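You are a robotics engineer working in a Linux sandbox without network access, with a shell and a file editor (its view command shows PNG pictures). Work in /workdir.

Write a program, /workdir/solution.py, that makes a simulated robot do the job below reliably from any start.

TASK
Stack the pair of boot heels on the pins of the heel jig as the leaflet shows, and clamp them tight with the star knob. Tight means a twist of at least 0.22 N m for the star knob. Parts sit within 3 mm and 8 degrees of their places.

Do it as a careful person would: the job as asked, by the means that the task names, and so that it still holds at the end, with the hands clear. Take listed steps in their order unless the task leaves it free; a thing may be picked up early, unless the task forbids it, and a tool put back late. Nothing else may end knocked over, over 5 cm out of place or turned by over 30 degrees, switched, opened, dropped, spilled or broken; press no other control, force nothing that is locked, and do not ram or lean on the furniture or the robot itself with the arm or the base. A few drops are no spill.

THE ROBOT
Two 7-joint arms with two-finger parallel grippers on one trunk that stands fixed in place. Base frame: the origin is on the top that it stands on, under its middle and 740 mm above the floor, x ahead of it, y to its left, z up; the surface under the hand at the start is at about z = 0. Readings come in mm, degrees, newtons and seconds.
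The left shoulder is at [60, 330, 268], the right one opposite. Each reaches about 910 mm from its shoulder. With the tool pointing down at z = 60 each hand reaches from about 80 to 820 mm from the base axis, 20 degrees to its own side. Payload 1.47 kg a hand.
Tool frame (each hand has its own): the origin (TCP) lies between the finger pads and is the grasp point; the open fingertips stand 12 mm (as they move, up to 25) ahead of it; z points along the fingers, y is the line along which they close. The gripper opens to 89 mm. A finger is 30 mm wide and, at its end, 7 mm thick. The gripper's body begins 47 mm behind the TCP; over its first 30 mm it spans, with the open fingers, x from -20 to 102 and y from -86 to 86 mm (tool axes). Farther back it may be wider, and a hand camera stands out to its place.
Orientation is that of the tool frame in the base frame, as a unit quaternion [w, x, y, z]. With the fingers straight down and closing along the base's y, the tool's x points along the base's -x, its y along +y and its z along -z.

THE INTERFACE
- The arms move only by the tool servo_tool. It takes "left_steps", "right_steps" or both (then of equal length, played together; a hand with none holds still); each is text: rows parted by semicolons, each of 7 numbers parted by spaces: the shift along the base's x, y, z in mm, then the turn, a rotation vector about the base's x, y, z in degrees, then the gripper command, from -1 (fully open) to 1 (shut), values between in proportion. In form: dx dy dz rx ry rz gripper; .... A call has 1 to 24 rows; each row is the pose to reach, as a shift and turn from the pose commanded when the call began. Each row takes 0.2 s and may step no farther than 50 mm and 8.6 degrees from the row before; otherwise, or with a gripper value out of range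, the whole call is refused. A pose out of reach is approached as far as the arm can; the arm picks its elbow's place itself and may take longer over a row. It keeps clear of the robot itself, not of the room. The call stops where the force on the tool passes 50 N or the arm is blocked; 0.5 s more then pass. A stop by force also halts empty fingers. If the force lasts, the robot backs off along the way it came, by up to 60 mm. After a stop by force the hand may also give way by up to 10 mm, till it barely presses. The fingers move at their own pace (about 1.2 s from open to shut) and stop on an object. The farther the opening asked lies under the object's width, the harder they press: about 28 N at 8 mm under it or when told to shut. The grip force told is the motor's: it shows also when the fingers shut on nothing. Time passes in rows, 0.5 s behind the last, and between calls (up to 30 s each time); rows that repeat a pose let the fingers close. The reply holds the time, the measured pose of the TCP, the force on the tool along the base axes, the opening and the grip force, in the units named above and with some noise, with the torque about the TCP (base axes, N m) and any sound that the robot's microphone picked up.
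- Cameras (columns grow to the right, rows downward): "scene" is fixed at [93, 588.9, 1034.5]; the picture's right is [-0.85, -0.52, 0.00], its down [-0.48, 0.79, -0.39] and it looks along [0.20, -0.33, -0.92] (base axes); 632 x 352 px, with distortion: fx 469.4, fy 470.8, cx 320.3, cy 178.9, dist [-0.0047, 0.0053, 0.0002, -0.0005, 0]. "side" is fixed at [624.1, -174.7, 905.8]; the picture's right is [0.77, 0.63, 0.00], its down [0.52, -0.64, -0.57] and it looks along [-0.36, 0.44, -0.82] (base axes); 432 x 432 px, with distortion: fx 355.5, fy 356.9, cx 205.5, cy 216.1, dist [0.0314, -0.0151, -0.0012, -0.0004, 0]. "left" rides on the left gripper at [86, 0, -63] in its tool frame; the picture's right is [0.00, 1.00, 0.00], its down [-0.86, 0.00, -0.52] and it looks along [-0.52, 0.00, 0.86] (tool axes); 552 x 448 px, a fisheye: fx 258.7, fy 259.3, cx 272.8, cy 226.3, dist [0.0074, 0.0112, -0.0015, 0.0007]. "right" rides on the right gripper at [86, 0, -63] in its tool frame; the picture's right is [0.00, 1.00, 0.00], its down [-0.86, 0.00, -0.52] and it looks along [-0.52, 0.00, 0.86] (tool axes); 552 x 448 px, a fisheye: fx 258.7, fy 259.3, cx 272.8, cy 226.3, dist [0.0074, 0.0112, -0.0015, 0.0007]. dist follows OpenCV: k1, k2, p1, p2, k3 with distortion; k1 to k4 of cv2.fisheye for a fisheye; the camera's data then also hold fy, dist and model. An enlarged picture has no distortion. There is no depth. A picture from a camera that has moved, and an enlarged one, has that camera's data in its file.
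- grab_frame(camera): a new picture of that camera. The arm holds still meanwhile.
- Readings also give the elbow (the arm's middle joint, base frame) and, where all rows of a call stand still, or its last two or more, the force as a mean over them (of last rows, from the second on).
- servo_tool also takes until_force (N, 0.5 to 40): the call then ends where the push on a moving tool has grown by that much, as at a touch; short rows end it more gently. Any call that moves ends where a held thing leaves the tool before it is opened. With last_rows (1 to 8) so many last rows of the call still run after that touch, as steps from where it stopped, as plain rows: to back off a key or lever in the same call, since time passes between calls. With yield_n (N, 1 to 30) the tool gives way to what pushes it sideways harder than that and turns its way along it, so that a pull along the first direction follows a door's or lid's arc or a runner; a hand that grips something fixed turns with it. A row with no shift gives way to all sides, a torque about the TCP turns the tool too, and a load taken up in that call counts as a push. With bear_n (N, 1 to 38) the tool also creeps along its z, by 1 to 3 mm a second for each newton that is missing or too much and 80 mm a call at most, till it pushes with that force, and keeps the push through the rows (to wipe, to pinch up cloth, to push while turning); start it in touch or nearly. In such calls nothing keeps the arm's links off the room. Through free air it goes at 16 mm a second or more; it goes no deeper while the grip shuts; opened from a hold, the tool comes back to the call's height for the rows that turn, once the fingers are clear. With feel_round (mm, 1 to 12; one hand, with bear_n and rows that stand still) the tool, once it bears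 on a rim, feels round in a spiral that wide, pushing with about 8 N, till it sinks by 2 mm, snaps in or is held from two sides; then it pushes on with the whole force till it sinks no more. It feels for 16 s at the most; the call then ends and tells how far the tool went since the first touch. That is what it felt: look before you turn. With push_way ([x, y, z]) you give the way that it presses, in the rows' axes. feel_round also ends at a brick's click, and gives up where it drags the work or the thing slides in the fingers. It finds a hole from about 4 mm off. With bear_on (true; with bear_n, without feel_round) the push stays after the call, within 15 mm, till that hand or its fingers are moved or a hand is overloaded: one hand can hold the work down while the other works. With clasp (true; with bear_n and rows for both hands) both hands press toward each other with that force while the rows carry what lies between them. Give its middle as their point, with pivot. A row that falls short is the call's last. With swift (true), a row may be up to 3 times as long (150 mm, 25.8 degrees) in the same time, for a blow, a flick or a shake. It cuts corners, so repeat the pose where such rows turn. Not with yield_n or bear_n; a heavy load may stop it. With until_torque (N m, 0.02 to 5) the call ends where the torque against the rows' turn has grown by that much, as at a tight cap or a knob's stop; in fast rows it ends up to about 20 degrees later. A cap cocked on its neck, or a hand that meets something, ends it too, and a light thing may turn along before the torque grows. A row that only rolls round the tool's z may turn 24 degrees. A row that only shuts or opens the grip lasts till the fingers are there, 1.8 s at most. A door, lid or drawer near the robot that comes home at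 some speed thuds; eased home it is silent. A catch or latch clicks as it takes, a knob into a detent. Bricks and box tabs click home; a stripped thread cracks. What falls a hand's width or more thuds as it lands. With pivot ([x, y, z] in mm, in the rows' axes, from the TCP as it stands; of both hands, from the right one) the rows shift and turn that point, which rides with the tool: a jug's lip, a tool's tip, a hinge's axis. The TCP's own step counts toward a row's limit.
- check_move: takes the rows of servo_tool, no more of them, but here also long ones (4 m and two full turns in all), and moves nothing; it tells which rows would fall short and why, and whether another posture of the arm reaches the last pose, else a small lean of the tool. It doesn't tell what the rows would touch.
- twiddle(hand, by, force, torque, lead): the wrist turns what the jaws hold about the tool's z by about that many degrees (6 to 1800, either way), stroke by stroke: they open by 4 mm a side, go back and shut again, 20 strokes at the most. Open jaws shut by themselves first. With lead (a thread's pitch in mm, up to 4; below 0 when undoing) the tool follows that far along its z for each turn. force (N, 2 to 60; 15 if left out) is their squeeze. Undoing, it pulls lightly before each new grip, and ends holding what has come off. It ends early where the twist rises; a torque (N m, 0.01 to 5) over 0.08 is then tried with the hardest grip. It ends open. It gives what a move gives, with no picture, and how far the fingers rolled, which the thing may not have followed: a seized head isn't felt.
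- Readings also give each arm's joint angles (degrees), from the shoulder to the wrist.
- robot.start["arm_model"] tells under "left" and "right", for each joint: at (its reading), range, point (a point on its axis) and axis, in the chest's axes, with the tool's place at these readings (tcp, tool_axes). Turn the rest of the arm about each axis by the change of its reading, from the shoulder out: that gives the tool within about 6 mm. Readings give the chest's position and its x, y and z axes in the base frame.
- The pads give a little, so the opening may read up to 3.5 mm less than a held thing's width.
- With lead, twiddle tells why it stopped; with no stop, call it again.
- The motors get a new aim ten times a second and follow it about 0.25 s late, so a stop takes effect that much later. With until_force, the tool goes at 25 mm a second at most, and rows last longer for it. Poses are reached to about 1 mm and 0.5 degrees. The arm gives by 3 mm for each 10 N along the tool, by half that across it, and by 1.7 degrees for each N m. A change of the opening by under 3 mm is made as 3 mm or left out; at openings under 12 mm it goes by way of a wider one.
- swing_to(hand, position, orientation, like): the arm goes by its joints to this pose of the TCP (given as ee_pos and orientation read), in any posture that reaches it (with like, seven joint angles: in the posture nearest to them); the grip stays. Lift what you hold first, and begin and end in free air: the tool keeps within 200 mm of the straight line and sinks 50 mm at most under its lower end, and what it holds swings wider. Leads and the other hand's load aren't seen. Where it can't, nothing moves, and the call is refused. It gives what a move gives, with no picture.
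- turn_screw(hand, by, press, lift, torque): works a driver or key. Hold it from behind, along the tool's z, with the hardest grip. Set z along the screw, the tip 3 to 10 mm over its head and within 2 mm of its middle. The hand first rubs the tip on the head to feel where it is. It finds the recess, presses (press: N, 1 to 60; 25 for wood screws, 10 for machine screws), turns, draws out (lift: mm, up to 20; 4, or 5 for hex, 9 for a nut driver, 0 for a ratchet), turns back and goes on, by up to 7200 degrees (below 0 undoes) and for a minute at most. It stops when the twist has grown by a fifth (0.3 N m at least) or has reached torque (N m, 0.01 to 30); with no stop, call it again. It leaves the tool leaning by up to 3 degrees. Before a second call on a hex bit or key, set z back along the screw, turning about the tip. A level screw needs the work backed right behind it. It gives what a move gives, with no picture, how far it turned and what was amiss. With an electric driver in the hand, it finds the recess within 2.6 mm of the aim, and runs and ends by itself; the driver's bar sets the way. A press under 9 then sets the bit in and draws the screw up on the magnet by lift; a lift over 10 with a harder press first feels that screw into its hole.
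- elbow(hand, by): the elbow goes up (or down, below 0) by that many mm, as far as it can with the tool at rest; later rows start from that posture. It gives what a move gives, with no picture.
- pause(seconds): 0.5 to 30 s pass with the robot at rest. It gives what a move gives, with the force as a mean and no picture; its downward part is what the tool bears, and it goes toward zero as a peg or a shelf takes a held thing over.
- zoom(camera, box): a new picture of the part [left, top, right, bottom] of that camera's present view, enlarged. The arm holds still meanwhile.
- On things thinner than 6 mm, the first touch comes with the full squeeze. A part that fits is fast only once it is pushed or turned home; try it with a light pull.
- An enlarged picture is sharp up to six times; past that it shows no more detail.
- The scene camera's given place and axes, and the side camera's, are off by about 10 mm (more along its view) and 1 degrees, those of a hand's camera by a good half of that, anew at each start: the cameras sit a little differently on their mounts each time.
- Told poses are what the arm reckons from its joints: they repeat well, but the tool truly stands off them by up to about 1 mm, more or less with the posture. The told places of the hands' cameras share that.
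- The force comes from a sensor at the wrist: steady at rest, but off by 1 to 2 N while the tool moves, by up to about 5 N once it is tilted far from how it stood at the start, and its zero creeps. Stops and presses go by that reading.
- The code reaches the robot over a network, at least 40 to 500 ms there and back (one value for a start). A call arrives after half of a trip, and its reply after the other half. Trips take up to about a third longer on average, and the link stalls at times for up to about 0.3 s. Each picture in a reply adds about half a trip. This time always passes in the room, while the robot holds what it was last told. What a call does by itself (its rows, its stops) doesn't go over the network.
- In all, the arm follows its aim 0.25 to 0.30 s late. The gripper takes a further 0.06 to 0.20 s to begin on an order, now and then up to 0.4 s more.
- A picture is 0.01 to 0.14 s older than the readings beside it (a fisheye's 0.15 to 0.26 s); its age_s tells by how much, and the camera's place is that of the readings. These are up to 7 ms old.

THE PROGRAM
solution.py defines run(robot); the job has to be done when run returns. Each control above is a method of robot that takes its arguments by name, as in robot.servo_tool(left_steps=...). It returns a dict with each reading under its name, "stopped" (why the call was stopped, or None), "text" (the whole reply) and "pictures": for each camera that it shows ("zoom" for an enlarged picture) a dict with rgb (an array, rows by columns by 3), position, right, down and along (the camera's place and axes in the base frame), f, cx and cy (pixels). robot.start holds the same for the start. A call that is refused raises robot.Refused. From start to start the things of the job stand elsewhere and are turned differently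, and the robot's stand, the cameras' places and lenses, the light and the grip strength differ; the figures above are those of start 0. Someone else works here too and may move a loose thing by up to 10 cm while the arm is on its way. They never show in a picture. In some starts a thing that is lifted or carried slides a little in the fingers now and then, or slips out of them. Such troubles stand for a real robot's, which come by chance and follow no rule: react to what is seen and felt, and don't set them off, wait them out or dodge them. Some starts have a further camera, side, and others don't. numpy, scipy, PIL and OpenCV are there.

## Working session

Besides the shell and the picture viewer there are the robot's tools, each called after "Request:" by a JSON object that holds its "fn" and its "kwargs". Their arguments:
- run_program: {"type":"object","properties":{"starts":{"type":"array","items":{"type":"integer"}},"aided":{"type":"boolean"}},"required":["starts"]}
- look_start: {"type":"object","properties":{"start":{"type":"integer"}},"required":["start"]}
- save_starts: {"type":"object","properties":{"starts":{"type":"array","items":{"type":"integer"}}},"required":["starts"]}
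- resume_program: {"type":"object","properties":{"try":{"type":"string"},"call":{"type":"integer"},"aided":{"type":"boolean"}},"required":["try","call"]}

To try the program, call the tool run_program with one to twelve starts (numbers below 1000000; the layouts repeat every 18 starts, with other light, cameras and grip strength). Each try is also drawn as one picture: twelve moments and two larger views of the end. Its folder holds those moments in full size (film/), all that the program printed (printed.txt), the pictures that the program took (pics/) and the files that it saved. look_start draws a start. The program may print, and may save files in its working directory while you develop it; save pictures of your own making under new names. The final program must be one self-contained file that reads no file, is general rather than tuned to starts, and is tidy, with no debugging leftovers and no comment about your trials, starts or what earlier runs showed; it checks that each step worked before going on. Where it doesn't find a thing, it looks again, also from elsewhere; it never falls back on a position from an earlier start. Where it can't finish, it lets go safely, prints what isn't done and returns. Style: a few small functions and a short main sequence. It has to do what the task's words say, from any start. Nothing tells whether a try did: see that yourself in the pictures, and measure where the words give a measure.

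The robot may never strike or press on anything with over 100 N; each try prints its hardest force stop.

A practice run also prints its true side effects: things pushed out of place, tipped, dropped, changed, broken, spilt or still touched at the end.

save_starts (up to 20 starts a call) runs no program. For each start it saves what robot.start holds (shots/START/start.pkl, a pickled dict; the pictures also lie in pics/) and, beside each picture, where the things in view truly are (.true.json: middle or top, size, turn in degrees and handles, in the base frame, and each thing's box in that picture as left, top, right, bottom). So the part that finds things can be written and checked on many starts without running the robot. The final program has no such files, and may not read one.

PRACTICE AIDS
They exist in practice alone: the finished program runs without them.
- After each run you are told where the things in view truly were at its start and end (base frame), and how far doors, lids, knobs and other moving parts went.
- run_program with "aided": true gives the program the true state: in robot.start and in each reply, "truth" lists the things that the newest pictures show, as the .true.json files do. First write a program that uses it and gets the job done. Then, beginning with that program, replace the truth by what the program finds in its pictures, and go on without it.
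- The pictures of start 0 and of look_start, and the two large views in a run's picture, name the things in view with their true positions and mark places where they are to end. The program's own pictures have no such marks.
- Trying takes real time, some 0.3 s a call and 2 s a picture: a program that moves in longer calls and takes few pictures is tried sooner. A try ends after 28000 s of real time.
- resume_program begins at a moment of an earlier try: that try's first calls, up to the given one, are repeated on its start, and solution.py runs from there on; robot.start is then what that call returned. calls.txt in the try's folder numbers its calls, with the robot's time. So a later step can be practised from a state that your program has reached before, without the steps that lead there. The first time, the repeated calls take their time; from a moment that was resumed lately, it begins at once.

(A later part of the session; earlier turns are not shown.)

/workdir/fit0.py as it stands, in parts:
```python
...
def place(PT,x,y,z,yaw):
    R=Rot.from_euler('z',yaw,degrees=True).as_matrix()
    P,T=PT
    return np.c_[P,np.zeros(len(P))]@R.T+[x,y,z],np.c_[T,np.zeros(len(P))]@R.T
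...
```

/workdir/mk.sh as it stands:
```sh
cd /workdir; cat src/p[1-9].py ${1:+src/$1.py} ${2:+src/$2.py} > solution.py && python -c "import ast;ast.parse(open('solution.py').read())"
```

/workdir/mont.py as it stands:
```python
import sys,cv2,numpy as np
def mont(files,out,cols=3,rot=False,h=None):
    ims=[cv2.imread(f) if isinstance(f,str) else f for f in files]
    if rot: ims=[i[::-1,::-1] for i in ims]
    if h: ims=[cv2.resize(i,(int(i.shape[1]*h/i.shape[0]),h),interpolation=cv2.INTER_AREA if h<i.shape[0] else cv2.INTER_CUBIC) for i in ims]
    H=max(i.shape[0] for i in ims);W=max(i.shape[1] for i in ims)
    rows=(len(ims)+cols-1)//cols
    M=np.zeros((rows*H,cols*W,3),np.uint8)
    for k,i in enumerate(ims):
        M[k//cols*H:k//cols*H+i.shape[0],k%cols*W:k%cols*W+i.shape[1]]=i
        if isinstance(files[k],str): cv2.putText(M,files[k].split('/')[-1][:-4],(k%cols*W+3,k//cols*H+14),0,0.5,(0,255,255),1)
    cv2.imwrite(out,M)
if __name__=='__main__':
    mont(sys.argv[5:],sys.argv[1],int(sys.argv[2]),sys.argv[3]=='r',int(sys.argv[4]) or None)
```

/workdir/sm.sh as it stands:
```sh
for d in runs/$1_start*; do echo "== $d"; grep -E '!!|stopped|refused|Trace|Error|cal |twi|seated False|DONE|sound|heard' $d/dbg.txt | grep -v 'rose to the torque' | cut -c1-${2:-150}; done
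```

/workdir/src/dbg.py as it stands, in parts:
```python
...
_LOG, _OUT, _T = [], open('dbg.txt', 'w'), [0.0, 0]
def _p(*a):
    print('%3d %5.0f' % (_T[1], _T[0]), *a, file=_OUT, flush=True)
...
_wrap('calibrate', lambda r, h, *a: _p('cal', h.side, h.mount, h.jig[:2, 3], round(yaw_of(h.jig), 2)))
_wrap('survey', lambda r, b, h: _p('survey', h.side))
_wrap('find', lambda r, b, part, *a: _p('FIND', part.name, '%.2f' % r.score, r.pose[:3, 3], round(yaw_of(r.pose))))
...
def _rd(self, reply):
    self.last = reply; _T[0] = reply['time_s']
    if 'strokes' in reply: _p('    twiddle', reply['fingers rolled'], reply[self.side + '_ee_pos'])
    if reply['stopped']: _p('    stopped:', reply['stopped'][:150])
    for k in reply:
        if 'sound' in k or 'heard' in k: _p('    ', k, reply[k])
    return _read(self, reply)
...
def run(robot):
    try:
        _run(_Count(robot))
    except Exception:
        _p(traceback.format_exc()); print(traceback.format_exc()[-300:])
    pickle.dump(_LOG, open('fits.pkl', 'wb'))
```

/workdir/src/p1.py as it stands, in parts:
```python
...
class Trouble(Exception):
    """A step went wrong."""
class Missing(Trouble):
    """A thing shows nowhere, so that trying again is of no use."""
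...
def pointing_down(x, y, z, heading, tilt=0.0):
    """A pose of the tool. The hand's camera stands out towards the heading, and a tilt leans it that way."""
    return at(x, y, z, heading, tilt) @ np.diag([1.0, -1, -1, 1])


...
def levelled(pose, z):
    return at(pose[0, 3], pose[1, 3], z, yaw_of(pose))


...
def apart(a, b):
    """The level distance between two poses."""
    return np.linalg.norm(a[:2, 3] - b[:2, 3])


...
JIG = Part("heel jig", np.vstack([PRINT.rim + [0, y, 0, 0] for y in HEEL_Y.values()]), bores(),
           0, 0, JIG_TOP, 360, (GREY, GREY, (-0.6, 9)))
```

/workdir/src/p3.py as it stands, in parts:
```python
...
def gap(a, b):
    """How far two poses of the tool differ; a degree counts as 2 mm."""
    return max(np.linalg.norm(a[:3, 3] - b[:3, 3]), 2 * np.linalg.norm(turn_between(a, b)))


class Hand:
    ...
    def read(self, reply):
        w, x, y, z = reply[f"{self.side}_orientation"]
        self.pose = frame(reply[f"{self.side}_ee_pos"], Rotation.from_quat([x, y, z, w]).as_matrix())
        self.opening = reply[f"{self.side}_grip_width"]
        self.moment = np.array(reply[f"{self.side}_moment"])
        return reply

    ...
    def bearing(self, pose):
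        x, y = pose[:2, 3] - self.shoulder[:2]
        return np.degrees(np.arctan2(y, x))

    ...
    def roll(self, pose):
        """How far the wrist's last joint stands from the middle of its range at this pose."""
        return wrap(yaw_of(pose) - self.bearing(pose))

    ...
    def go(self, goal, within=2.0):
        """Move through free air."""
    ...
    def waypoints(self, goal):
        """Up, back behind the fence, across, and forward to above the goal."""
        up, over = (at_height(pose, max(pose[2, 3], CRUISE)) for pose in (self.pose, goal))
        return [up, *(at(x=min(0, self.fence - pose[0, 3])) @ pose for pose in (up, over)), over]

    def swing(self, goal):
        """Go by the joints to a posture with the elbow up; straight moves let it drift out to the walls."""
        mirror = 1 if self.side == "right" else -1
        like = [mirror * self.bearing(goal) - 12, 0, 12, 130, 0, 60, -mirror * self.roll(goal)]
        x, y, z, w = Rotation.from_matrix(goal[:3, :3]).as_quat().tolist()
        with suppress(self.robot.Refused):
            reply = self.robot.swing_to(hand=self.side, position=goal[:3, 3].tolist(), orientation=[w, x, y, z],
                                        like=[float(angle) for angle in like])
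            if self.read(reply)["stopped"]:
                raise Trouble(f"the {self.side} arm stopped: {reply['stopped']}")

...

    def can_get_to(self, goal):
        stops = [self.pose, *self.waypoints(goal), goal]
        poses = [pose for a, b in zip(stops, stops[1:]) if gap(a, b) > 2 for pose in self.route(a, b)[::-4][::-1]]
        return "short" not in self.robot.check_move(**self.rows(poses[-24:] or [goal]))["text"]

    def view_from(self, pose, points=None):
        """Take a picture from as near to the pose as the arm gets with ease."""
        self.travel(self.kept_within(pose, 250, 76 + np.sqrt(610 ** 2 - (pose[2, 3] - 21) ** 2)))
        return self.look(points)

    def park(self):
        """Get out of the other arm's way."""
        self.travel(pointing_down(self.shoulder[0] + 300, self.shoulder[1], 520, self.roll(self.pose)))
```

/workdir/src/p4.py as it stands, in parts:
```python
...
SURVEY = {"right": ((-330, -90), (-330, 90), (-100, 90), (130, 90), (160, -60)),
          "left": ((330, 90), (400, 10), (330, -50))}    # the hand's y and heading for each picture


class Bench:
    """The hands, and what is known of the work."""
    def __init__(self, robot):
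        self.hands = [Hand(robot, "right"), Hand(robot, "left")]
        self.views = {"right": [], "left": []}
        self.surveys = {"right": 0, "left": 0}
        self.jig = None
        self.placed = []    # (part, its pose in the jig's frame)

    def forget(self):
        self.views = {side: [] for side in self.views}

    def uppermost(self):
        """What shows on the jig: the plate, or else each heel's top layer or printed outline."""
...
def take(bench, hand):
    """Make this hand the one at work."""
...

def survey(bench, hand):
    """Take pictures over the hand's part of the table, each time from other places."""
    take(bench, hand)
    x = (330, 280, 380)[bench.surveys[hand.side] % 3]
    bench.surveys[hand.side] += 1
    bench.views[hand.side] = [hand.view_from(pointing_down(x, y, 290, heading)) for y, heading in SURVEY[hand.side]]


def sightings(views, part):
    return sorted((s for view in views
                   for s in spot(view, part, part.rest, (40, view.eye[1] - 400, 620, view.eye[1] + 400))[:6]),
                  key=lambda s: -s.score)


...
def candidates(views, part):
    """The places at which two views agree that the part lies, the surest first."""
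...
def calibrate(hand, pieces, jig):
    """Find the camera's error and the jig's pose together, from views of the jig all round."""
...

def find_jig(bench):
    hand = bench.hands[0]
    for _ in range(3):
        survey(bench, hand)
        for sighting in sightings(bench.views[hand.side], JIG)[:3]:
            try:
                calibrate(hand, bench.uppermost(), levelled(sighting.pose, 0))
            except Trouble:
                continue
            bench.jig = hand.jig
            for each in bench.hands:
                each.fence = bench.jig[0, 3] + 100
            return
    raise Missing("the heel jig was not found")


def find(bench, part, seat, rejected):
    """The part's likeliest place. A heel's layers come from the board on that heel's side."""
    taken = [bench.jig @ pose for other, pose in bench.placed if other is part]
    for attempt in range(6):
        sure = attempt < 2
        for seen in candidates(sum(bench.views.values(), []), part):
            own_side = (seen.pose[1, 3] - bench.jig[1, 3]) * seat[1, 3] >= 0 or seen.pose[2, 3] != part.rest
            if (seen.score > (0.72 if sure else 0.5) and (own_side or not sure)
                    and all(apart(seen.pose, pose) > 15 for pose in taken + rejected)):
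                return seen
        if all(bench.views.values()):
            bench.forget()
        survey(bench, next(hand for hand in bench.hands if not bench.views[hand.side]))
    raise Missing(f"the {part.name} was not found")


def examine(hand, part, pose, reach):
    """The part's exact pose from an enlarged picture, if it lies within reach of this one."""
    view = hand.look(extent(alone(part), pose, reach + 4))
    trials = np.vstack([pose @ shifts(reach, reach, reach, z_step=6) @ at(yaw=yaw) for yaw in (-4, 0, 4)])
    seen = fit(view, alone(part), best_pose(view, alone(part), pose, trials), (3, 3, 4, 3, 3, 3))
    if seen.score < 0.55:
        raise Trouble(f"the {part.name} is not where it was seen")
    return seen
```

```bash
cd /workdir && cat > src/exp.py <<'E'


def _run(robot):
    bench = Bench(robot)
    h = bench.hands[1]
    def show(t): _p(t, h.last['left_joint angles'], h.last['left_elbow'], h.pose[:3, 3])
    show('start')
    try: h.park()
    except Trouble: pass
    show('parked')
    robot.grab_frame(camera='scene')
E
sh mk.sh dbg exp; python mont.py v/a.png 2 n 400 runs/020_start6/film/0[0-2]*.png runs/020_start6/film/11*.png runs/020_start4/film/01*.png runs/020_start8/film/01*.png
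```

```text
(no output)
```

Request:
{"fn": "run_program", "kwargs": {"starts": [6]}}

```text
start 6: the program ran to its end; ended at 6 s after 2 calls; force stops 0; side effects: none; picture: runs/021_start6/film.png
truly, at the start (base frame, mm): rubber top piece middle [241.0, 232.0, 25.0], turned -89.0 degrees; rubber top piece middle [191.0, -315.0, 25.0], turned -102.0 degrees; dark leather lift middle [156.0, 134.0, 24.0], turned -83.0 degrees; dark leather lift middle [214.0, -226.0, 24.0], turned -105.0 degrees; pale leather lift middle [149.0, 226.0, 24.0], turned -86.0 degrees; pale leather lift middle [280.0, -338.0, 24.0], turned -105.0 degrees; fibre seat lift middle [247.0, 141.0, 24.0], turned -86.0 degrees; fibre seat lift middle [303.0, -249.0, 24.0], turned -108.0 degrees; press plate middle [370.0, 2.0, 18.0], turned -64.0 degrees; brass spacer middle [418.0, -119.0, 5.0], turned -42.0 degrees; star knob middle [407.0, -199.0, 14.0], turned 15.0 degrees; heel leaflet middle [569.0, -96.0, 133.0], turned -91.0 degrees; wooden block middle [370.0, 2.0, 7.0], turned -64.0 degrees; lift board middle [198.0, 183.0, 11.0], turned -86.0 degrees; lift board middle [247.0, -282.0, 11.0], turned -105.0 degrees
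truly, at the end (base frame, mm): rubber top piece middle [241.0, 232.0, 25.0], turned -89.0 degrees; rubber top piece middle [191.0, -315.0, 25.0], turned -102.0 degrees; dark leather lift middle [156.0, 134.0, 24.0], turned -83.0 degrees; dark leather lift middle [214.0, -226.0, 24.0], turned -105.0 degrees; pale leather lift middle [149.0, 226.0, 24.0], turned -86.0 degrees; pale leather lift middle [280.0, -338.0, 24.0], turned -105.0 degrees; fibre seat lift middle [247.0, 141.0, 24.0], turned -86.0 degrees; fibre seat lift middle [303.0, -249.0, 24.0], turned -108.0 degrees; press plate middle [370.0, 2.0, 18.0], turned -64.0 degrees; brass spacer middle [418.0, -119.0, 5.0], turned -42.0 degrees; star knob middle [407.0, -199.0, 14.0], turned 15.0 degrees; heel leaflet middle [569.0, -96.0, 133.0], turned -91.0 degrees; wooden block middle [370.0, 2.0, 7.0], turned -64.0 degrees; lift board middle [247.0, -282.0, 11.0], turned -105.0 degrees
```

```bash
cd /workdir && cat runs/021_start6/dbg.txt
```

```text
  0     0 start [-38.2, -38.9, 25.6, 126.8, 15.7, 89.3, 162.1] [-42.0, 221.0, 526.0] [363.7 330.6 349. ]
  1     6     stopped: stopped (left hand): the arm was blocked (forearm on something outside); the commanded pose is now the measured one
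  1     6 parked [13.4, -30.2, -7.1, 100.9, -1.9, 106.6, -56.3] [-37.8, 359.9, 547.9] [344.7 316.2 489.3]
```

View /workdir/v/a.png

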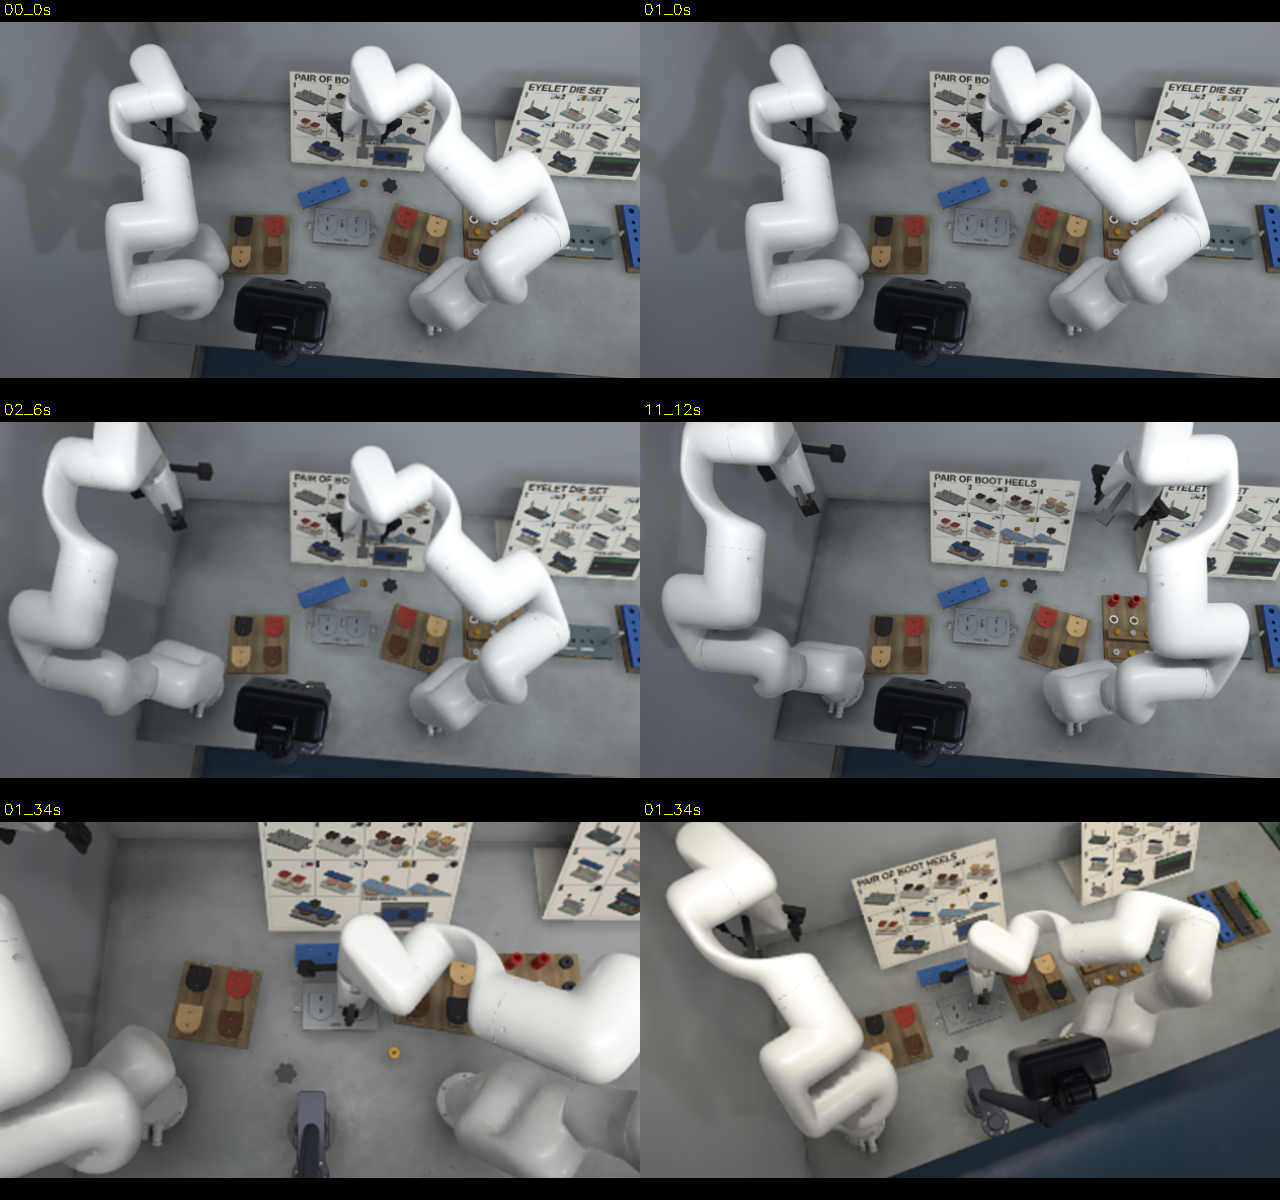

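```bash
cd /workdir && for s in 4 5 8; do echo == $s; grep -E 'FIND|plan|inhand|seated|stopped|grasp' runs/020_start$s/dbg.txt | cut -c11-100 | awk '/FIND/{printf "\n%s %s |", $2,$5; next} /plan/{printf " %s t%s|", $2,$8; next} /grasp/{next} /stopped/{printf " STOP"; next} {printf "%s", $0}' | sed 's/  */ /g' | cut -c1-230; echo; done; sed -n '/FIND fibre/,/seated/p' runs/020_start4/dbg.txt | head -16 | cut -c1-120
```

```text
== 4

rubber 1.05 | right t6| inhand 0.99 [-0.21 1.5 0.17 0.17 -0.05 -0.2 ] w 50.4 seated True 0.75 [ 0.45 0.55 -0.62 -0.02 0.08 -0.23]
rubber 1.03 | right t0| inhand 0.98 [ 0.25 0.86 -0.01 0.51 0.03 0.24] w 50.4 seated True 0.79 [ 0.29 0. -0.85 -0.03 0.03 0.34]
dark 0.91 | right t0| inhand 0.96 [ 0.57 1.06 -0.3 0.27 -0. 0.07] w 53.2 seated True 0.79 [-0.16 0.24 -0.19 -0.07 -0.21 0.4 ]
dark 0.90 | right t0| inhand 0.98 [-0.3 1.15 -0.03 0.18 0.16 0.28] w 53.2 seated True 0.76 [ 0.57 -0.1 -0.28 -0.12 -0.32 0.44]
pale 1.03 | right t0| inhand 0.95 [-0.4 1.84 -0.62 0.14 0.01 0.75] w 54.4 seated True 0.91 [ 0.35 0.37 -0.56 0.09 -0.06 0.33]
pale 1.05 | right t0| inhand 0.95 [-0.27 1.05 0.01 -0.01 -0.09 0.17] w 54.4 seated True 0.91 [-0.23 0.05 -0.58 0. 0.02 0.44]
fibre 0.98 | right t0| inhand 0.96 [-0. 1.71 -0.27 0.04 0.03 0.44] w 55.2 STOP STOP seated True 0.82 [-0.23 0.05 -0.34 -0.09 0.04 0.08]
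fibre 0.97 | right t0| inhand 0.98 [-0.57 0.72 0.27 0.46 0.04 0.03] w 55.2 seated True 0.93 [ 0.3 -0.19 -0.41 -0.05 0.04 -0.1 ]
press [386. | right t0| inhand 0.83 [-0.41 0.22 -0.36 -0.01 0.13 -0.1 ] w 52.0 seated True 0.80 [ 1.03 -0.22 -0.21 -0.19 0.45 -0.37]
brass [ | left t0| inhand 0.95 [ 0.15 -0.7 0.32 -0.13 -0.06 0.07] w 23.2 seated True 0.87 [-0.1 -0.61 0.06 -0.16 -0.05 -0.01]
star [118. | right t0| inhand 0.88 [-0.85 -0.67 -0.36 -0.55 -0.96 0.72] w 40.4 STOP STOP seated True 0.91 [ 0.19 0.43 0.25 0.04 0.09 -0.9 ] STOP

== 5

rubber 1.00 | right t12| inhand 0.96 [-0.12 0.83 -0.01 0.22 -0.07 0.34] w 50.4 seated True 0.77 [ 0.4 -0. 0.01 0.03 -0.01 -0.55]
rubber 1.06 | left t0| inhand 0.96 [-0.49 1.05 -0.1 -0.16 -0.01 0.43] w 50.4 STOP seated True 0.76 [-0.09 0.33 0.19 -0.08 -0.01 -0.11]
dark 0.92 | right t0| inhand 0.99 [-0.57 0.57 -0.17 0.35 0.08 0.06] w 53.1 seated True 0.86 [ 1.12 -0.12 0.25 -0.03 -0.46 0.26]
dark 0.90 | right t0| inhand 1.00 [-0.39 1.16 0.2 -0.17 0.09 0.49] w 53.1 seated True 0.86 [ 0.09 0.23 -0.2 0.03 -0.07 0.19]
pale 1.04 | right t0| inhand 0.96 [-0.41 0.76 0.18 0.04 -0.01 0.27] w 54.4 seated True 0.93 [ 0.22 -0.19 0.02 0.06 -0. 0.18]
pale 1.05 | right t0| inhand 0.98 [ 0.09 0.4 0.06 -0.28 0.04 0.38] w 54.4 seated True 0.94 [ 0.43 -0.09 -0.25 0.12 -0.03 0.63]
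fibre 0.96 | right t0| inhand 0.98 [-0.3 1.04 -0.13 -0.1 0.03 0.25] w 55.2 seated True 0.92 [ 0.64 0.08 -0.24 0.1 -0.03 0.03]
fibre 0.99 | right t0| inhand 0.99 [-0.15 0.12 0.05 0.46 0.09 0.13] w 55.2 STOP seated True 0.88 [ 0.1 -0.19 -0.27 0.05 -0.03 -0.22]
press [428. | right t0| inhand 0.94 [ 0.62 1.07 -0.14 -0.45 -0.16 0.25] w 52.0 seated True 0.83 [-0.15 0.08 -1. -0.21 -0.23 -0.19]
brass [ | right t0| inhand 0.95 [ 1.84 -1.35 0.16 -0.05 0.11 -0.34] w 24.0 seated True 0.85 [-0.04 0.52 -0.68 -0. -0.06 -0.09]
star [356. | right t0| inhand 0.91 [ 0.91 0.95 -0.6 -0.96 -0.4 0.25] w 40.3 seated True 0.91 [ 0.53 -0.21 0.66 -0.14 -0.47 -0.25] STOP

== 8

rubber 1.03 | right t12| inhand 0.94 [-0.31 -0.6 -0.3 -0.56 -0.04 -0.23] w 50.3 seated True 0.77 [ 0.36 -0.18 -0.5 0.04 -0.06 -0.33]
rubber 1.03 | right t0| inhand 0.96 [-0.15 0.16 -0.06 0.6 0.14 -0.05] w 50.3 seated True 0.76 [ 0.43 -0.3 -0.74 -0.02 -0.02 0.45]
dark 0.92 | right t6| inhand 0.96 [-0.16 -0.53 0.33 0.57 0.01 -0.23] w 53.2 seated True 0.86 [ 0.62 -0.21 -0.2 -0.07 -0.25 -0.31]
dark 0.91 | right t0| inhand 0.96 [-0.32 -0.36 0.04 0.52 0.08 -0.2 ] w 53.2 seated True 0.78 [ 0.49 -0.25 -0.2 -0.01 -0.15 0.34]
pale 1.01 | right t0| inhand 0.97 [-0.32 -1.05 0.18 0.14 0.09 -0.32] w 54.1 seated True 0.95 [-0.13 -0.18 -0.3 0.04 -0.05 0.33]
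pale 1.03 | right t0| inhand 0.96 [-0.31 0.11 0.01 -0.06 0.07 -0.77] w 54.1 seated True 0.95 [ 0.09 -0.37 -0.51 0.03 -0.07 0.1 ]
fibre 0.99 | right t0| inhand 0.93 [-0.03 0.12 -0.15 -0.01 0. -0.04] w 55.3 seated True 0.93 [ 0.06 -0.34 -0.33 -0.02 -0. -0.23]
fibre 0.98 | right t0| inhand 0.98 [-0.06 -0.67 -0.11 -0.05 -0.07 -0.28] w 55.3 seated True 0.91 [ 0.12 -0.16 -0.33 -0.04 -0.02 0.21]
press [406. | right t0| inhand 0.84 [ 0.27 -1.5 -2.53 -0.02 0.19 0.07] w 52.0 seated True 0.78 [ 0.33 -0.89 -0.67 -0.05 0.02 0.09]
brass [ | right t0| inhand 0.98 [-1.03 1.29 0.37 -0.08 0.12 0.05] w 23.6 STOP STOP seated True 0.86 [-0.39 -0.33 -0.46 -0.04 -0.19 -0.24]
star [144. | right t0| inhand 0.91 [ 0.68 -0.24 0.23 -0.09 0.37 0.14] w 40.5 STOP seated True 0.89 [ 0.14 0.2 0.72 0.09 0.04 -0.02] STOP

191   290 FIND fibre seat lift 0.98 [ 358.   -242.64   21.  ] -12
192   290   plan right cost 18 head -12 tilt 0 seat 0
197   299   exam 0.87 [ 358.85 -242.88   20.52] [ 0.88 -0.06 -0.48 -0.03 -0.02 -0.14]
200   303   exam 0.89 [ 358.74 -242.77   20.51] [-0.13  0.08 -0.01 -0.06  0.03 -0.02]
205   311   feel left [-0.17  0.45  0.19] F [ 0.1 -0.1  0. ]
206   312   grasp w 55.2
211   319   jig 0.80 [-0.33  0.35 -1.04  0.    0.    0.27]
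214   323   inhand 0.96 [-0.    1.71 -0.27  0.04  0.03  0.44] w 55.2
219   331     stopped: stopped in row 3 (right hand): the force on the tool changed by as much as was asked; the command
219   331   feel left [-0.12  1.04  9.41] F [0.2 0.  0.6]
220   337     stopped: stopped in row 2 (right hand): it sank and bears again, or is held from two sides; the commanded 
224   342   seated True 0.82 [-0.23  0.05 -0.34 -0.09  0.04  0.08]
224   342 FIND fibre seat lift 0.97 [312.   169.83  21.  ] -7
225   342   plan right cost 2 head -7 tilt 0 seat 0
229   349   exam 0.95 [311.   169.47  20.36] [-0.95 -0.48 -0.64 -0.1   0.01 -1.28]
233   354   exam 0.92 [311.09 169.51  20.35] [ 0.09  0.05 -0.   -0.07  0.04 -0.03]
```

```bash
cd /workdir && python - <<'E'
s=open('src/p3.py').read()
old=s[s.index('    def swing(self, goal):'):s.index('    def can_get_to')]
new='''    def swing(self, goal, posture):
        """Go by the joints to near this posture; straight moves let the elbow drift out to the walls."""
        x, y, z, w = Rotation.from_matrix(goal[:3, :3]).as_quat().tolist()
        with suppress(self.robot.Refused):
            reply = self.robot.swing_to(hand=self.side, position=goal[:3, 3].tolist(), orientation=[w, x, y, z],
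                                        like=[float(angle) for angle in posture])
            if self.read(reply)["stopped"]:
                raise Trouble(f"the {self.side} arm stopped: {reply['stopped']}")

    def travel(self, goal, posture=None):
        """Go to above the goal; in straight lines if the hand holds something."""
        up, back, across, over = self.waypoints(goal)
        self.go(up)
        self.go(back)
        if self.grip < 1 and gap(self.pose, across) > 30:
            mirror = 1 if self.side == "right" else -1
            elbow_up = [mirror * self.bearing(across) - 12, 0, 12, 130, 0, 60, -mirror * self.roll(across)]
            self.swing(across, posture or elbow_up)
        self.go(across)
        self.go(over)

'''
s=s.replace(old,new)
s=s.replace('''        """Get out of the other arm's way."""
        self.travel(pointing_down(self.shoulder[0] + 300, self.shoulder[1], 520, self.roll(self.pose)))
''','''        """Get out of the other arm's way, with the elbow turned in."""
        self.travel(pointing_down(self.shoulder[0] + 300, self.shoulder[1], 520, 0), [-30, -24, 18, 88, 8, 112, 18])
''')
open('src/p3.py','w').write(s)

s=open('src/p4.py').read()
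s=s.replace('''        self.views = {"right": [], "left": []}
        self.surveys = {"right": 0, "left": 0}
''','''        self.views = {}     # each hand's survey, while it is up to date
        self.surveys = 0
''')
s=s.replace('''    def forget(self):
        self.views = {side: [] for side in self.views}

''','')
old=s[s.index('def survey(bench'):s.index('def sightings')]
new='''def survey(bench):
    """Take pictures over the table: with the right hand, then with the left, then anew from other places."""
    if len(bench.views) == 2:
        bench.views.clear()
    hand = bench.hands[len(bench.views)]
    bench.surveys += hand.side == "right"
    x = (380, 330, 280)[bench.surveys % 3]
    poses = [pointing_down(x, y, 290, heading) for y, heading in SURVEY[hand.side]
             if hand.side == "right" or y < bench.jig[1, 3] + BENCH_LEFT]
    if poses:
        take(bench, hand)
    bench.views[hand.side] = [hand.view_from(pose) for pose in poses]


'''
s=s.replace(old,new)
s=s.replace('''# the hand's y and heading for each picture
''','''# the hand's y and heading for each picture
BENCH_LEFT = 360.0    # so far to the left of the jig the hand keeps clear of the wall
''')
old=s[s.index('def find_jig'):s.index('def examine')]
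new='''def find_jig(bench):
    hand = bench.hands[0]
    for _ in range(3):
        bench.views.clear()
        with suppress(Trouble):
            survey(bench)
        for sighting in sightings(bench.views.get("right", []), JIG)[:3]:
            with suppress(Trouble):
                calibrate(hand, bench.uppermost(), levelled(sighting.pose, 0))
                bench.jig = hand.jig
                for each in bench.hands:
                    each.fence = bench.jig[0, 3] + 100
                return
    raise Missing("the heel jig was not found")


def find(bench, part, seat, rejected):
    """The part's likeliest place. A heel's layers come from the board on that heel's side."""
    taken = [bench.jig @ pose for other, pose in bench.placed if other is part]
    for attempt in range(7):
        if attempt or not bench.views:
            survey(bench)
        sure = attempt < 2
        for seen in candidates(sum(bench.views.values(), []), part):
            own_side = (seen.pose[1, 3] - bench.jig[1, 3]) * seat[1, 3] >= 0 or seen.pose[2, 3] != part.rest
            if (seen.score > (0.72 if sure else 0.5) and (own_side or not sure)
                    and all(apart(seen.pose, pose) > 15 for pose in taken + rejected)):
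                return seen
    raise Missing(f"the {part.name} was not found")


'''
s=s.replace(old,new)
open('src/p4.py','w').write(s)
s=open('src/p5.py').read()
s=s.replace('bench.forget()','bench.views.clear()')
open('src/p5.py','w').write(s)
s=open('src/dbg.py').read()
s=s.replace("lambda r, b, h: _p('survey', h.side)","lambda r, b: _p('survey', list(b.views))")
s=s.replace("    if reply['stopped']:","    _E[0] = max(_E[0], reply['left_elbow'][1])\n    if reply['stopped']:")
s=s.replace("def _p(*a):","_E = [0]\ndef _p(*a):")
s=s.replace("    pickle.dump(_LOG","    _p('END max left elbow', _E[0])\n    pickle.dump(_LOG")
open('src/dbg.py','w').write(s)
E
sed -i 's/|DONE|/|DONE|END|/' sm.sh; sh mk.sh dbg
```

```text
(no output)
```

Request:
{"fn": "run_program", "kwargs": {"starts": [6,0,1,3,7,10]}}

```text
start 6: the program ran to its end; ended at 655 s after 382 calls; force stops 0; side effects: none; picture: runs/022_start6/film.png
truly, at the start (base frame, mm): rubber top piece middle [241.0, 232.0, 25.0], turned -89.0 degrees; rubber top piece middle [191.0, -315.0, 25.0], turned -102.0 degrees; dark leather lift middle [156.0, 134.0, 24.0], turned -83.0 degrees; dark leather lift middle [214.0, -226.0, 24.0], turned -105.0 degrees; pale leather lift middle [149.0, 226.0, 24.0], turned -86.0 degrees; pale leather lift middle [280.0, -338.0, 24.0], turned -105.0 degrees; fibre seat lift middle [247.0, 141.0, 24.0], turned -86.0 degrees; fibre seat lift middle [303.0, -249.0, 24.0], turned -108.0 degrees; press plate middle [370.0, 2.0, 18.0], turned -64.0 degrees; brass spacer middle [418.0, -119.0, 5.0], turned -42.0 degrees; star knob middle [407.0, -199.0, 14.0], turned 15.0 degrees; heel leaflet middle [569.0, -96.0, 133.0], turned -91.0 degrees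; wooden block middle [370.0, 2.0, 7.0], turned -64.0 degrees; lift board middle [198.0, 183.0, 11.0], turned -86.0 degrees; lift board middle [247.0, -282.0, 11.0], turned -105.0 degrees
truly, at the end (base frame, mm): rubber top piece middle [269.0, -17.0, 16.0], turned -90.0 degrees; rubber top piece middle [269.0, -103.0, 15.0], turned -90.0 degrees; dark leather lift middle [269.0, -17.0, 22.0], turned -90.0 degrees; dark leather lift middle [269.0, -103.0, 22.0], turned -90.0 degrees; pale leather lift middle [268.0, -17.0, 28.0], turned -90.0 degrees; pale leather lift middle [269.0, -103.0, 28.0], turned -90.0 degrees; fibre seat lift middle [268.0, -17.0, 34.0], turned -90.0 degrees; fibre seat lift middle [268.0, -103.0, 34.0], turned -90.0 degrees; press plate middle [268.0, -60.0, 41.0], turned -89.0 degrees; brass spacer middle [267.0, -60.0, 50.0], turned -164.0 degrees; star knob middle [268.0, -60.0, 68.0], turned -126.0 degrees
Both heels are stacked and clamped tight.

start 0: the program ran to its end; ended at 535 s after 399 calls; force stops 0; side effects: none; picture: runs/022_start0/film.png
truly, at the start (base frame, mm): rubber top piece middle [264.0, 489.0, 25.0], turned -75.0 degrees; rubber top piece middle [166.0, -65.0, 25.0], turned -96.0 degrees; dark leather lift middle [206.0, 372.0, 24.0], turned -69.0 degrees; dark leather lift middle [181.0, 26.0, 24.0], turned -99.0 degrees; pale leather lift middle [176.0, 460.0, 24.0], turned -72.0 degrees; pale leather lift middle [257.0, -80.0, 24.0], turned -99.0 degrees; fibre seat lift middle [292.0, 401.0, 24.0], turned -72.0 degrees; fibre seat lift middle [271.0, 11.0, 24.0], turned -102.0 degrees; press plate middle [428.0, 125.0, 18.0], turned -120.0 degrees; brass spacer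 middle [487.0, -88.0, 5.0], turned 70.0 degrees; star knob middle [423.0, 280.0, 14.0], turned -68.0 degrees; wooden block middle [428.0, 125.0, 7.0], turned -120.0 degrees; lift board middle [218.0, -27.0, 11.0], turned -99.0 degrees; heel leaflet middle [621.0, 245.0, 133.0], turned -91.0 degrees; die spring middle [421.0, -202.0, 31.0], turned 90.0 degrees; hook punch middle [315.0, -202.0, 31.0], turned 90.0 degrees
truly, at the end (base frame, mm): rubber top piece middle [319.0, 233.0, 16.0], turned -90.0 degrees; rubber top piece middle [319.0, 147.0, 16.0], turned -90.0 degrees; dark leather lift middle [319.0, 233.0, 22.0], turned -91.0 degrees; dark leather lift middle [319.0, 147.0, 22.0], turned -90.0 degrees; pale leather lift middle [318.0, 233.0, 28.0], turned -90.0 degrees; pale leather lift middle [318.0, 147.0, 28.0], turned -90.0 degrees; fibre seat lift middle [318.0, 233.0, 34.0], turned -90.0 degrees; fibre seat lift middle [318.0, 147.0, 34.0], turned -90.0 degrees; press plate middle [430.0, 133.0, 12.0], turned -114.0 degrees; brass spacer middle [487.0, -88.0, 5.0], turned 70.0 degrees; star knob middle [423.0, 280.0, 14.0], turned -68.0 degrees
Trying again: the right arm stopped: stopped in row 4 (right hand): the held thing left the tool; the commanded pose is now the measured one.
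Trying again: the press plate is not where it was seen.
Stopped: the press plate was not found. Still to do: put on the press plate, put on the brass spacer, put on the star knob, tighten the star knob.

start 1: the program ran to its end; ended at 886 s after 496 calls; force stops 0; side effects: none; picture: runs/022_start1/film.png
truly, at the start (base frame, mm): rubber top piece middle [272.0, 580.0, 25.0], turned -105.0 degrees; rubber top piece middle [251.0, 19.0, 25.0], turned -79.0 degrees; dark leather lift middle [162.0, 509.0, 24.0], turned -99.0 degrees; dark leather lift middle [238.0, 110.0, 24.0], turned -82.0 degrees; pale leather lift middle [181.0, 599.0, 24.0], turned -102.0 degrees; pale leather lift middle [342.0, 32.0, 24.0], turned -82.0 degrees; fibre seat lift middle [252.0, 490.0, 24.0], turned -102.0 degrees; fibre seat lift middle [328.0, 123.0, 24.0], turned -85.0 degrees; press plate middle [394.0, 430.0, 18.0], turned -69.0 degrees; brass spacer middle [224.0, 394.0, 5.0], turned 86.0 degrees; star knob middle [547.0, 51.0, 14.0], turned 177.0 degrees; die spring middle [421.0, -102.0, 31.0], turned 90.0 degrees; hook punch middle [315.0, -102.0, 31.0], turned 90.0 degrees; lift board middle [289.0, 71.0, 11.0], turned -82.0 degrees; nylon collar middle [365.0, -102.0, 14.0], turned 90.0 degrees; eyelet punch middle [315.0, -146.0, 31.0], turned 90.0 degrees
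truly, at the end (base frame, mm): rubber top piece middle [319.0, 333.0, 16.0], turned -90.0 degrees; rubber top piece middle [319.0, 247.0, 15.0], turned -90.0 degrees; dark leather lift middle [318.0, 333.0, 22.0], turned -90.0 degrees; dark leather lift middle [319.0, 247.0, 22.0], turned -90.0 degrees; pale leather lift middle [318.0, 333.0, 28.0], turned -90.0 degrees; pale leather lift middle [318.0, 247.0, 28.0], turned -90.0 degrees; fibre seat lift middle [318.0, 333.0, 34.0], turned -90.0 degrees; fibre seat lift middle [318.0, 247.0, 34.0], turned -90.0 degrees; press plate middle [319.0, 290.0, 41.0], turned -90.0 degrees; brass spacer middle [319.0, 290.0, 50.0], turned 159.0 degrees; star knob middle [318.0, 290.0, 68.0], turned 110.0 degrees
Trying again: the heel jig does not show clearly.
Trying again: the heel jig does not show clearly.
Trying again: the heel jig does not show clearly.
Trying again: the heel jig does not show clearly.
Both heels are stacked and clamped tight.

start 3: the program ran to its end; ended at 686 s after 414 calls; force stops 0; side effects: none; picture: runs/022_start3/film.png
truly, at the start (base frame, mm): rubber top piece middle [340.0, 322.0, 25.0], turned -71.0 degrees; rubber top piece middle [196.0, -300.0, 25.0], turned -89.0 degrees; dark leather lift middle [289.0, 203.0, 24.0], turned -65.0 degrees; dark leather lift middle [200.0, -208.0, 24.0], turned -92.0 degrees; pale leather lift middle [254.0, 288.0, 24.0], turned -68.0 degrees; pale leather lift middle [288.0, -304.0, 24.0], turned -92.0 degrees; fibre seat lift middle [374.0, 237.0, 24.0], turned -68.0 degrees; fibre seat lift middle [291.0, -212.0, 24.0], turned -95.0 degrees; press plate middle [421.0, 41.0, 18.0], turned -86.0 degrees; brass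 spacer middle [434.0, -108.0, 5.0], turned 105.0 degrees; star knob middle [386.0, -171.0, 14.0], turned 179.0 degrees; heel leaflet middle [581.0, 39.0, 133.0], turned -88.0 degrees; wooden block middle [421.0, 41.0, 7.0], turned -86.0 degrees; lift board middle [314.0, 262.0, 11.0], turned -68.0 degrees
truly, at the end (base frame, mm): rubber top piece middle [318.0, 33.0, 16.0], turned -90.0 degrees; rubber top piece middle [319.0, -53.0, 15.0], turned -90.0 degrees; dark leather lift middle [319.0, 33.0, 22.0], turned -89.0 degrees; dark leather lift middle [319.0, -53.0, 22.0], turned -90.0 degrees; pale leather lift middle [318.0, 33.0, 28.0], turned -89.0 degrees; pale leather lift middle [318.0, -53.0, 28.0], turned -90.0 degrees; fibre seat lift middle [318.0, 33.0, 34.0], turned -89.0 degrees; fibre seat lift middle [318.0, -53.0, 34.0], turned -90.0 degrees; press plate middle [317.0, -10.0, 41.0], turned -90.0 degrees; brass spacer middle [319.0, -10.0, 50.0], turned -166.0 degrees; star knob middle [318.0, -10.0, 68.0], turned 172.0 degrees
Trying again: the brass spacer is not where it was seen.
Both heels are stacked and clamped tight.

start 7: the program ran to its end; ended at 622 s after 382 calls; force stops 0; side effects: none; picture: runs/022_start7/film.png
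truly, at the start (base frame, mm): rubber top piece middle [274.0, 412.0, 25.0], turned -80.0 degrees; rubber top piece middle [351.0, -188.0, 25.0], turned -63.0 degrees; dark leather lift middle [205.0, 301.0, 24.0], turned -74.0 degrees; dark leather lift middle [313.0, -104.0, 24.0], turned -66.0 degrees; pale leather lift middle [184.0, 390.0, 24.0], turned -77.0 degrees; pale leather lift middle [434.0, -150.0, 24.0], turned -66.0 degrees; fibre seat lift middle [294.0, 322.0, 24.0], turned -77.0 degrees; fibre seat lift middle [396.0, -66.0, 24.0], turned -69.0 degrees; press plate middle [430.0, 147.0, 18.0], turned -81.0 degrees; brass spacer middle [187.0, -22.0, 5.0], turned 9.0 degrees; star knob middle [443.0, 311.0, 14.0], turned -156.0 degrees; heel leaflet middle [616.0, 104.0, 133.0], turned -92.0 degrees; wooden block middle [430.0, 147.0, 7.0], turned -81.0 degrees; lift board middle [373.0, -127.0, 11.0], turned -66.0 degrees; lift board middle [239.0, 356.0, 11.0], turned -77.0 degrees; die spring middle [421.0, -302.0, 31.0], turned 90.0 degrees
truly, at the end (base frame, mm): rubber top piece middle [319.0, 133.0, 16.0], turned -90.0 degrees; rubber top piece middle [319.0, 47.0, 15.0], turned -90.0 degrees; dark leather lift middle [319.0, 133.0, 22.0], turned -90.0 degrees; dark leather lift middle [319.0, 47.0, 22.0], turned -90.0 degrees; pale leather lift middle [318.0, 133.0, 28.0], turned -90.0 degrees; pale leather lift middle [318.0, 47.0, 28.0], turned -90.0 degrees; fibre seat lift middle [318.0, 133.0, 34.0], turned -90.0 degrees; fibre seat lift middle [318.0, 47.0, 34.0], turned -90.0 degrees; press plate middle [318.0, 91.0, 41.0], turned -90.0 degrees; brass spacer middle [318.0, 89.0, 50.0], turned -15.0 degrees; star knob middle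 [318.0, 90.0, 68.0], turned -127.0 degrees
Both heels are stacked and clamped tight.

start 10: the program ran to its end; ended at 704 s after 506 calls; force stops 0; side effects: none; picture: runs/022_start10/film.png
truly, at the start (base frame, mm): rubber top piece middle [312.0, 330.0, 25.0], turned -68.0 degrees; rubber top piece middle [350.0, -296.0, 25.0], turned -74.0 degrees; dark leather lift middle [268.0, 208.0, 24.0], turned -62.0 degrees; dark leather lift middle [329.0, -206.0, 24.0], turned -77.0 degrees; pale leather lift middle [229.0, 291.0, 24.0], turned -65.0 degrees; pale leather lift middle [439.0, -275.0, 24.0], turned -77.0 degrees; fibre seat lift middle [351.0, 247.0, 24.0], turned -65.0 degrees; fibre seat lift middle [418.0, -185.0, 24.0], turned -80.0 degrees; press plate middle [436.0, 33.0, 18.0], turned -92.0 degrees; brass spacer middle [496.0, -56.0, 5.0], turned 159.0 degrees; star knob middle [91.0, -201.0, 14.0], turned -58.0 degrees; heel leaflet middle [626.0, -20.0, 133.0], turned -90.0 degrees; wooden block middle [436.0, 33.0, 7.0], turned -92.0 degrees; lift board middle [290.0, 269.0, 11.0], turned -65.0 degrees; lift board middle [383.0, -241.0, 11.0], turned -77.0 degrees
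truly, at the end (base frame, mm): rubber top piece middle [319.0, 33.0, 15.0], turned -90.0 degrees; rubber top piece middle [319.0, -53.0, 15.0], turned -90.0 degrees; dark leather lift middle [319.0, 33.0, 22.0], turned -90.0 degrees; dark leather lift middle [319.0, -53.0, 22.0], turned -90.0 degrees; pale leather lift middle [318.0, 33.0, 28.0], turned -90.0 degrees; pale leather lift middle [318.0, -53.0, 28.0], turned -90.0 degrees; fibre seat lift middle [318.0, 33.0, 34.0], turned -90.0 degrees; fibre seat lift middle [318.0, -53.0, 34.0], turned -90.0 degrees; press plate middle [317.0, -10.0, 41.0], turned -90.0 degrees; brass spacer middle [496.0, -56.0, 5.0], turned 159.0 degrees; star knob middle [91.0, -201.0, 14.0], turned -58.0 degrees
Trying again: the right arm stopped: stopped in row 2 (right hand): the held thing left the tool; the commanded pose is now the measured one.
Trying again: the press plate is not where it was seen.
Trying again: the press plate is not where it was seen.
Trying again: the press plate is not where it was seen.
Stopped: the press plate was not found. Still to do: put on the press plate, put on the brass spacer, put on the star knob, tighten the star knob.
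```

```bash
cd /workdir; sh sm.sh 022 140
```

```text
== runs/022_start0
 26    40 cal right [ 1.16  2.12 -4.84  0.19 -0.38  0.19] [318.27 189.3 ] -0.16
 73    98 cal left [ 6.98 -0.5   7.52  0.24 -0.28 -0.63] [317.98 189.73] 0.36
106   139     stopped: stopped in row 8 (left hand): the force on the tool changed by as much as was asked; the commanded pose now lies on t
306   377     stopped: stopped in row 4 (right hand): the held thing left the tool; the commanded pose is now the measured one
306   377   !! thread_on the right arm stopped: stopped in row 4 (right hand): the held thing left the tool; the commanded pose is now the m
309   385     stopped: stopped in row 21 (right hand): the force on the tool changed by as much as was asked; the commanded pose now lies on
329   414   !! examine the press plate is not where it was seen
329   414   !! fetch the press plate is not where it was seen
396   528   !! find the press plate was not found
396   528   !! fetch the press plate was not found
399   535 END max left elbow 386.1
== runs/022_start1
 26    43 cal right [-4.66  4.11 10.05 -0.29 -0.11 -0.28] [317.69 291.05] 0.03
 67   100   !! calibrate the heel jig does not show clearly
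 67   100   !! survey the heel jig does not show clearly
 67   100   !! find the heel jig does not show clearly
 67   100   !! fetch the heel jig does not show clearly
 93   143   !! calibrate the heel jig does not show clearly
 93   143   !! survey the heel jig does not show clearly
 93   143   !! find the heel jig does not show clearly
 93   143   !! fetch the heel jig does not show clearly
119   187   !! calibrate the heel jig does not show clearly
119   187   !! survey the heel jig does not show clearly
119   187   !! find the heel jig does not show clearly
119   187   !! fetch the heel jig does not show clearly
145   232   !! calibrate the heel jig does not show clearly
145   232   !! survey the heel jig does not show clearly
145   232   !! find the heel jig does not show clearly
145   232   !! fetch the heel jig does not show clearly
174   279 cal left [-3.08 -8.21  7.05  0.5   0.34  0.17] [319.08 289.83] 0.32
473   688     stopped: stopped in row 3 (right hand): the force on the tool changed by as much as was asked; the commanded pose now lies on 
483   765     twiddle 1060.0 [317.6, 290.7, 93.8]
484   831     twiddle 900.0 [316.6, 290.1, 92.7]
485   869     twiddle 258.0 [317.2, 290.1, 92.3]
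492   880   twist 0.38999999999999996
492   880 DONE
496   886 END max left elbow 381.1
== runs/022_start10
 26    41 cal right [ 1.06  3.07  5.66  0.05  0.75 -0.25] [319.25  -9.68] 0.06
 73    96 cal left [ 0.32 -1.89  0.06 -0.19  0.16 -0.46] [318.5  -10.72] 0.17
305   354     stopped: stopped in row 2 (right hand): the held thing left the tool; the commanded pose is now the measured one
305   354   !! thread_on the right arm stopped: stopped in row 2 (right hand): the held thing left the tool; the commanded pose is now the m
329   393   !! examine the press plate is not where it was seen
329   393   !! fetch the press plate is not where it was seen
394   506   !! examine the press plate is not where it was seen
394   506   !! fetch the press plate is not where it was seen
443   590   !! examine the press plate is not where it was seen
443   590   !! fetch the press plate is not where it was seen
503   698   !! find the press plate was not found
503   698   !! fetch the press plate was not found
506   704 END max left elbow 346.0
== runs/022_start3
 26    43 cal right [-1.31  2.92  1.37  0.07  0.47  0.79] [317.18  -9.69] 0.15
 72   101 cal left [ -0.24  -1.69 -10.56  -0.02   0.69  -0.04] [318.66 -10.29] 0.24
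314   391   !! examine the brass spacer is not where it was seen
314   391   !! grasp the brass spacer is not where it was seen
314   391   !! fetch the brass spacer is not where it was seen
401   569     twiddle 1060.0 [317.4, -10.8, 94.5]
402   634     twiddle 900.0 [317.7, -9.6, 90.8]
403   671     twiddle 258.0 [317.8, -10.1, 90.4]
410   680   twist 0.63
410   680 DONE
414   686 END max left elbow 331.1
== runs/022_start6
 26    44 cal right [-2.36 -1.75  9.34 -0.03  0.    0.2 ] [267.41 -59.66] -0.02
325   410     stopped: stopped in row 3 (right hand): the force on the tool changed by as much as was asked; the commanded pose now lies on 
326   418     stopped: stopped in row 2 (right hand): it sank and bears again, or is held from two sides; the commanded pose is now the meas
359   459     stopped: stopped in row 3 (right hand): the force on the tool changed by as much as was asked; the commanded pose now lies on 
369   538     twiddle 1110.0 [267.8, -60.1, 93.1]
370   602     twiddle 900.0 [268.1, -59.8, 91.7]
371   638     twiddle 205.0 [268.3, -60.3, 91.0]
378   649   twist 0.5
378   649 DONE
382   654 END max left elbow 308.1
== runs/022_start7
 26    41 cal right [ 1.21 -0.44  3.11  0.39 -0.61 -0.24] [318.5   91.34] 0.15
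 68    93 cal left [-0.23  0.25  7.85  0.57  0.89  0.26] [318.88  90.73] 0.39
358   427     stopped: stopped in row 3 (left hand): the force on the tool changed by as much as was asked; the commanded pose now lies on t
359   430     stopped: stopped in row 2 (left hand): it sank and bears again, or is held from two sides; the commanded pose is now the measu
369   506     twiddle 1040.0 [318.0, 90.8, 92.6]
370   571     twiddle 900.0 [318.1, 90.9, 88.7]
371   607     twiddle 258.0 [318.4, 90.9, 88.2]
378   617   twist 0.47
378   617 DONE
382   622 END max left elbow 382.1
```

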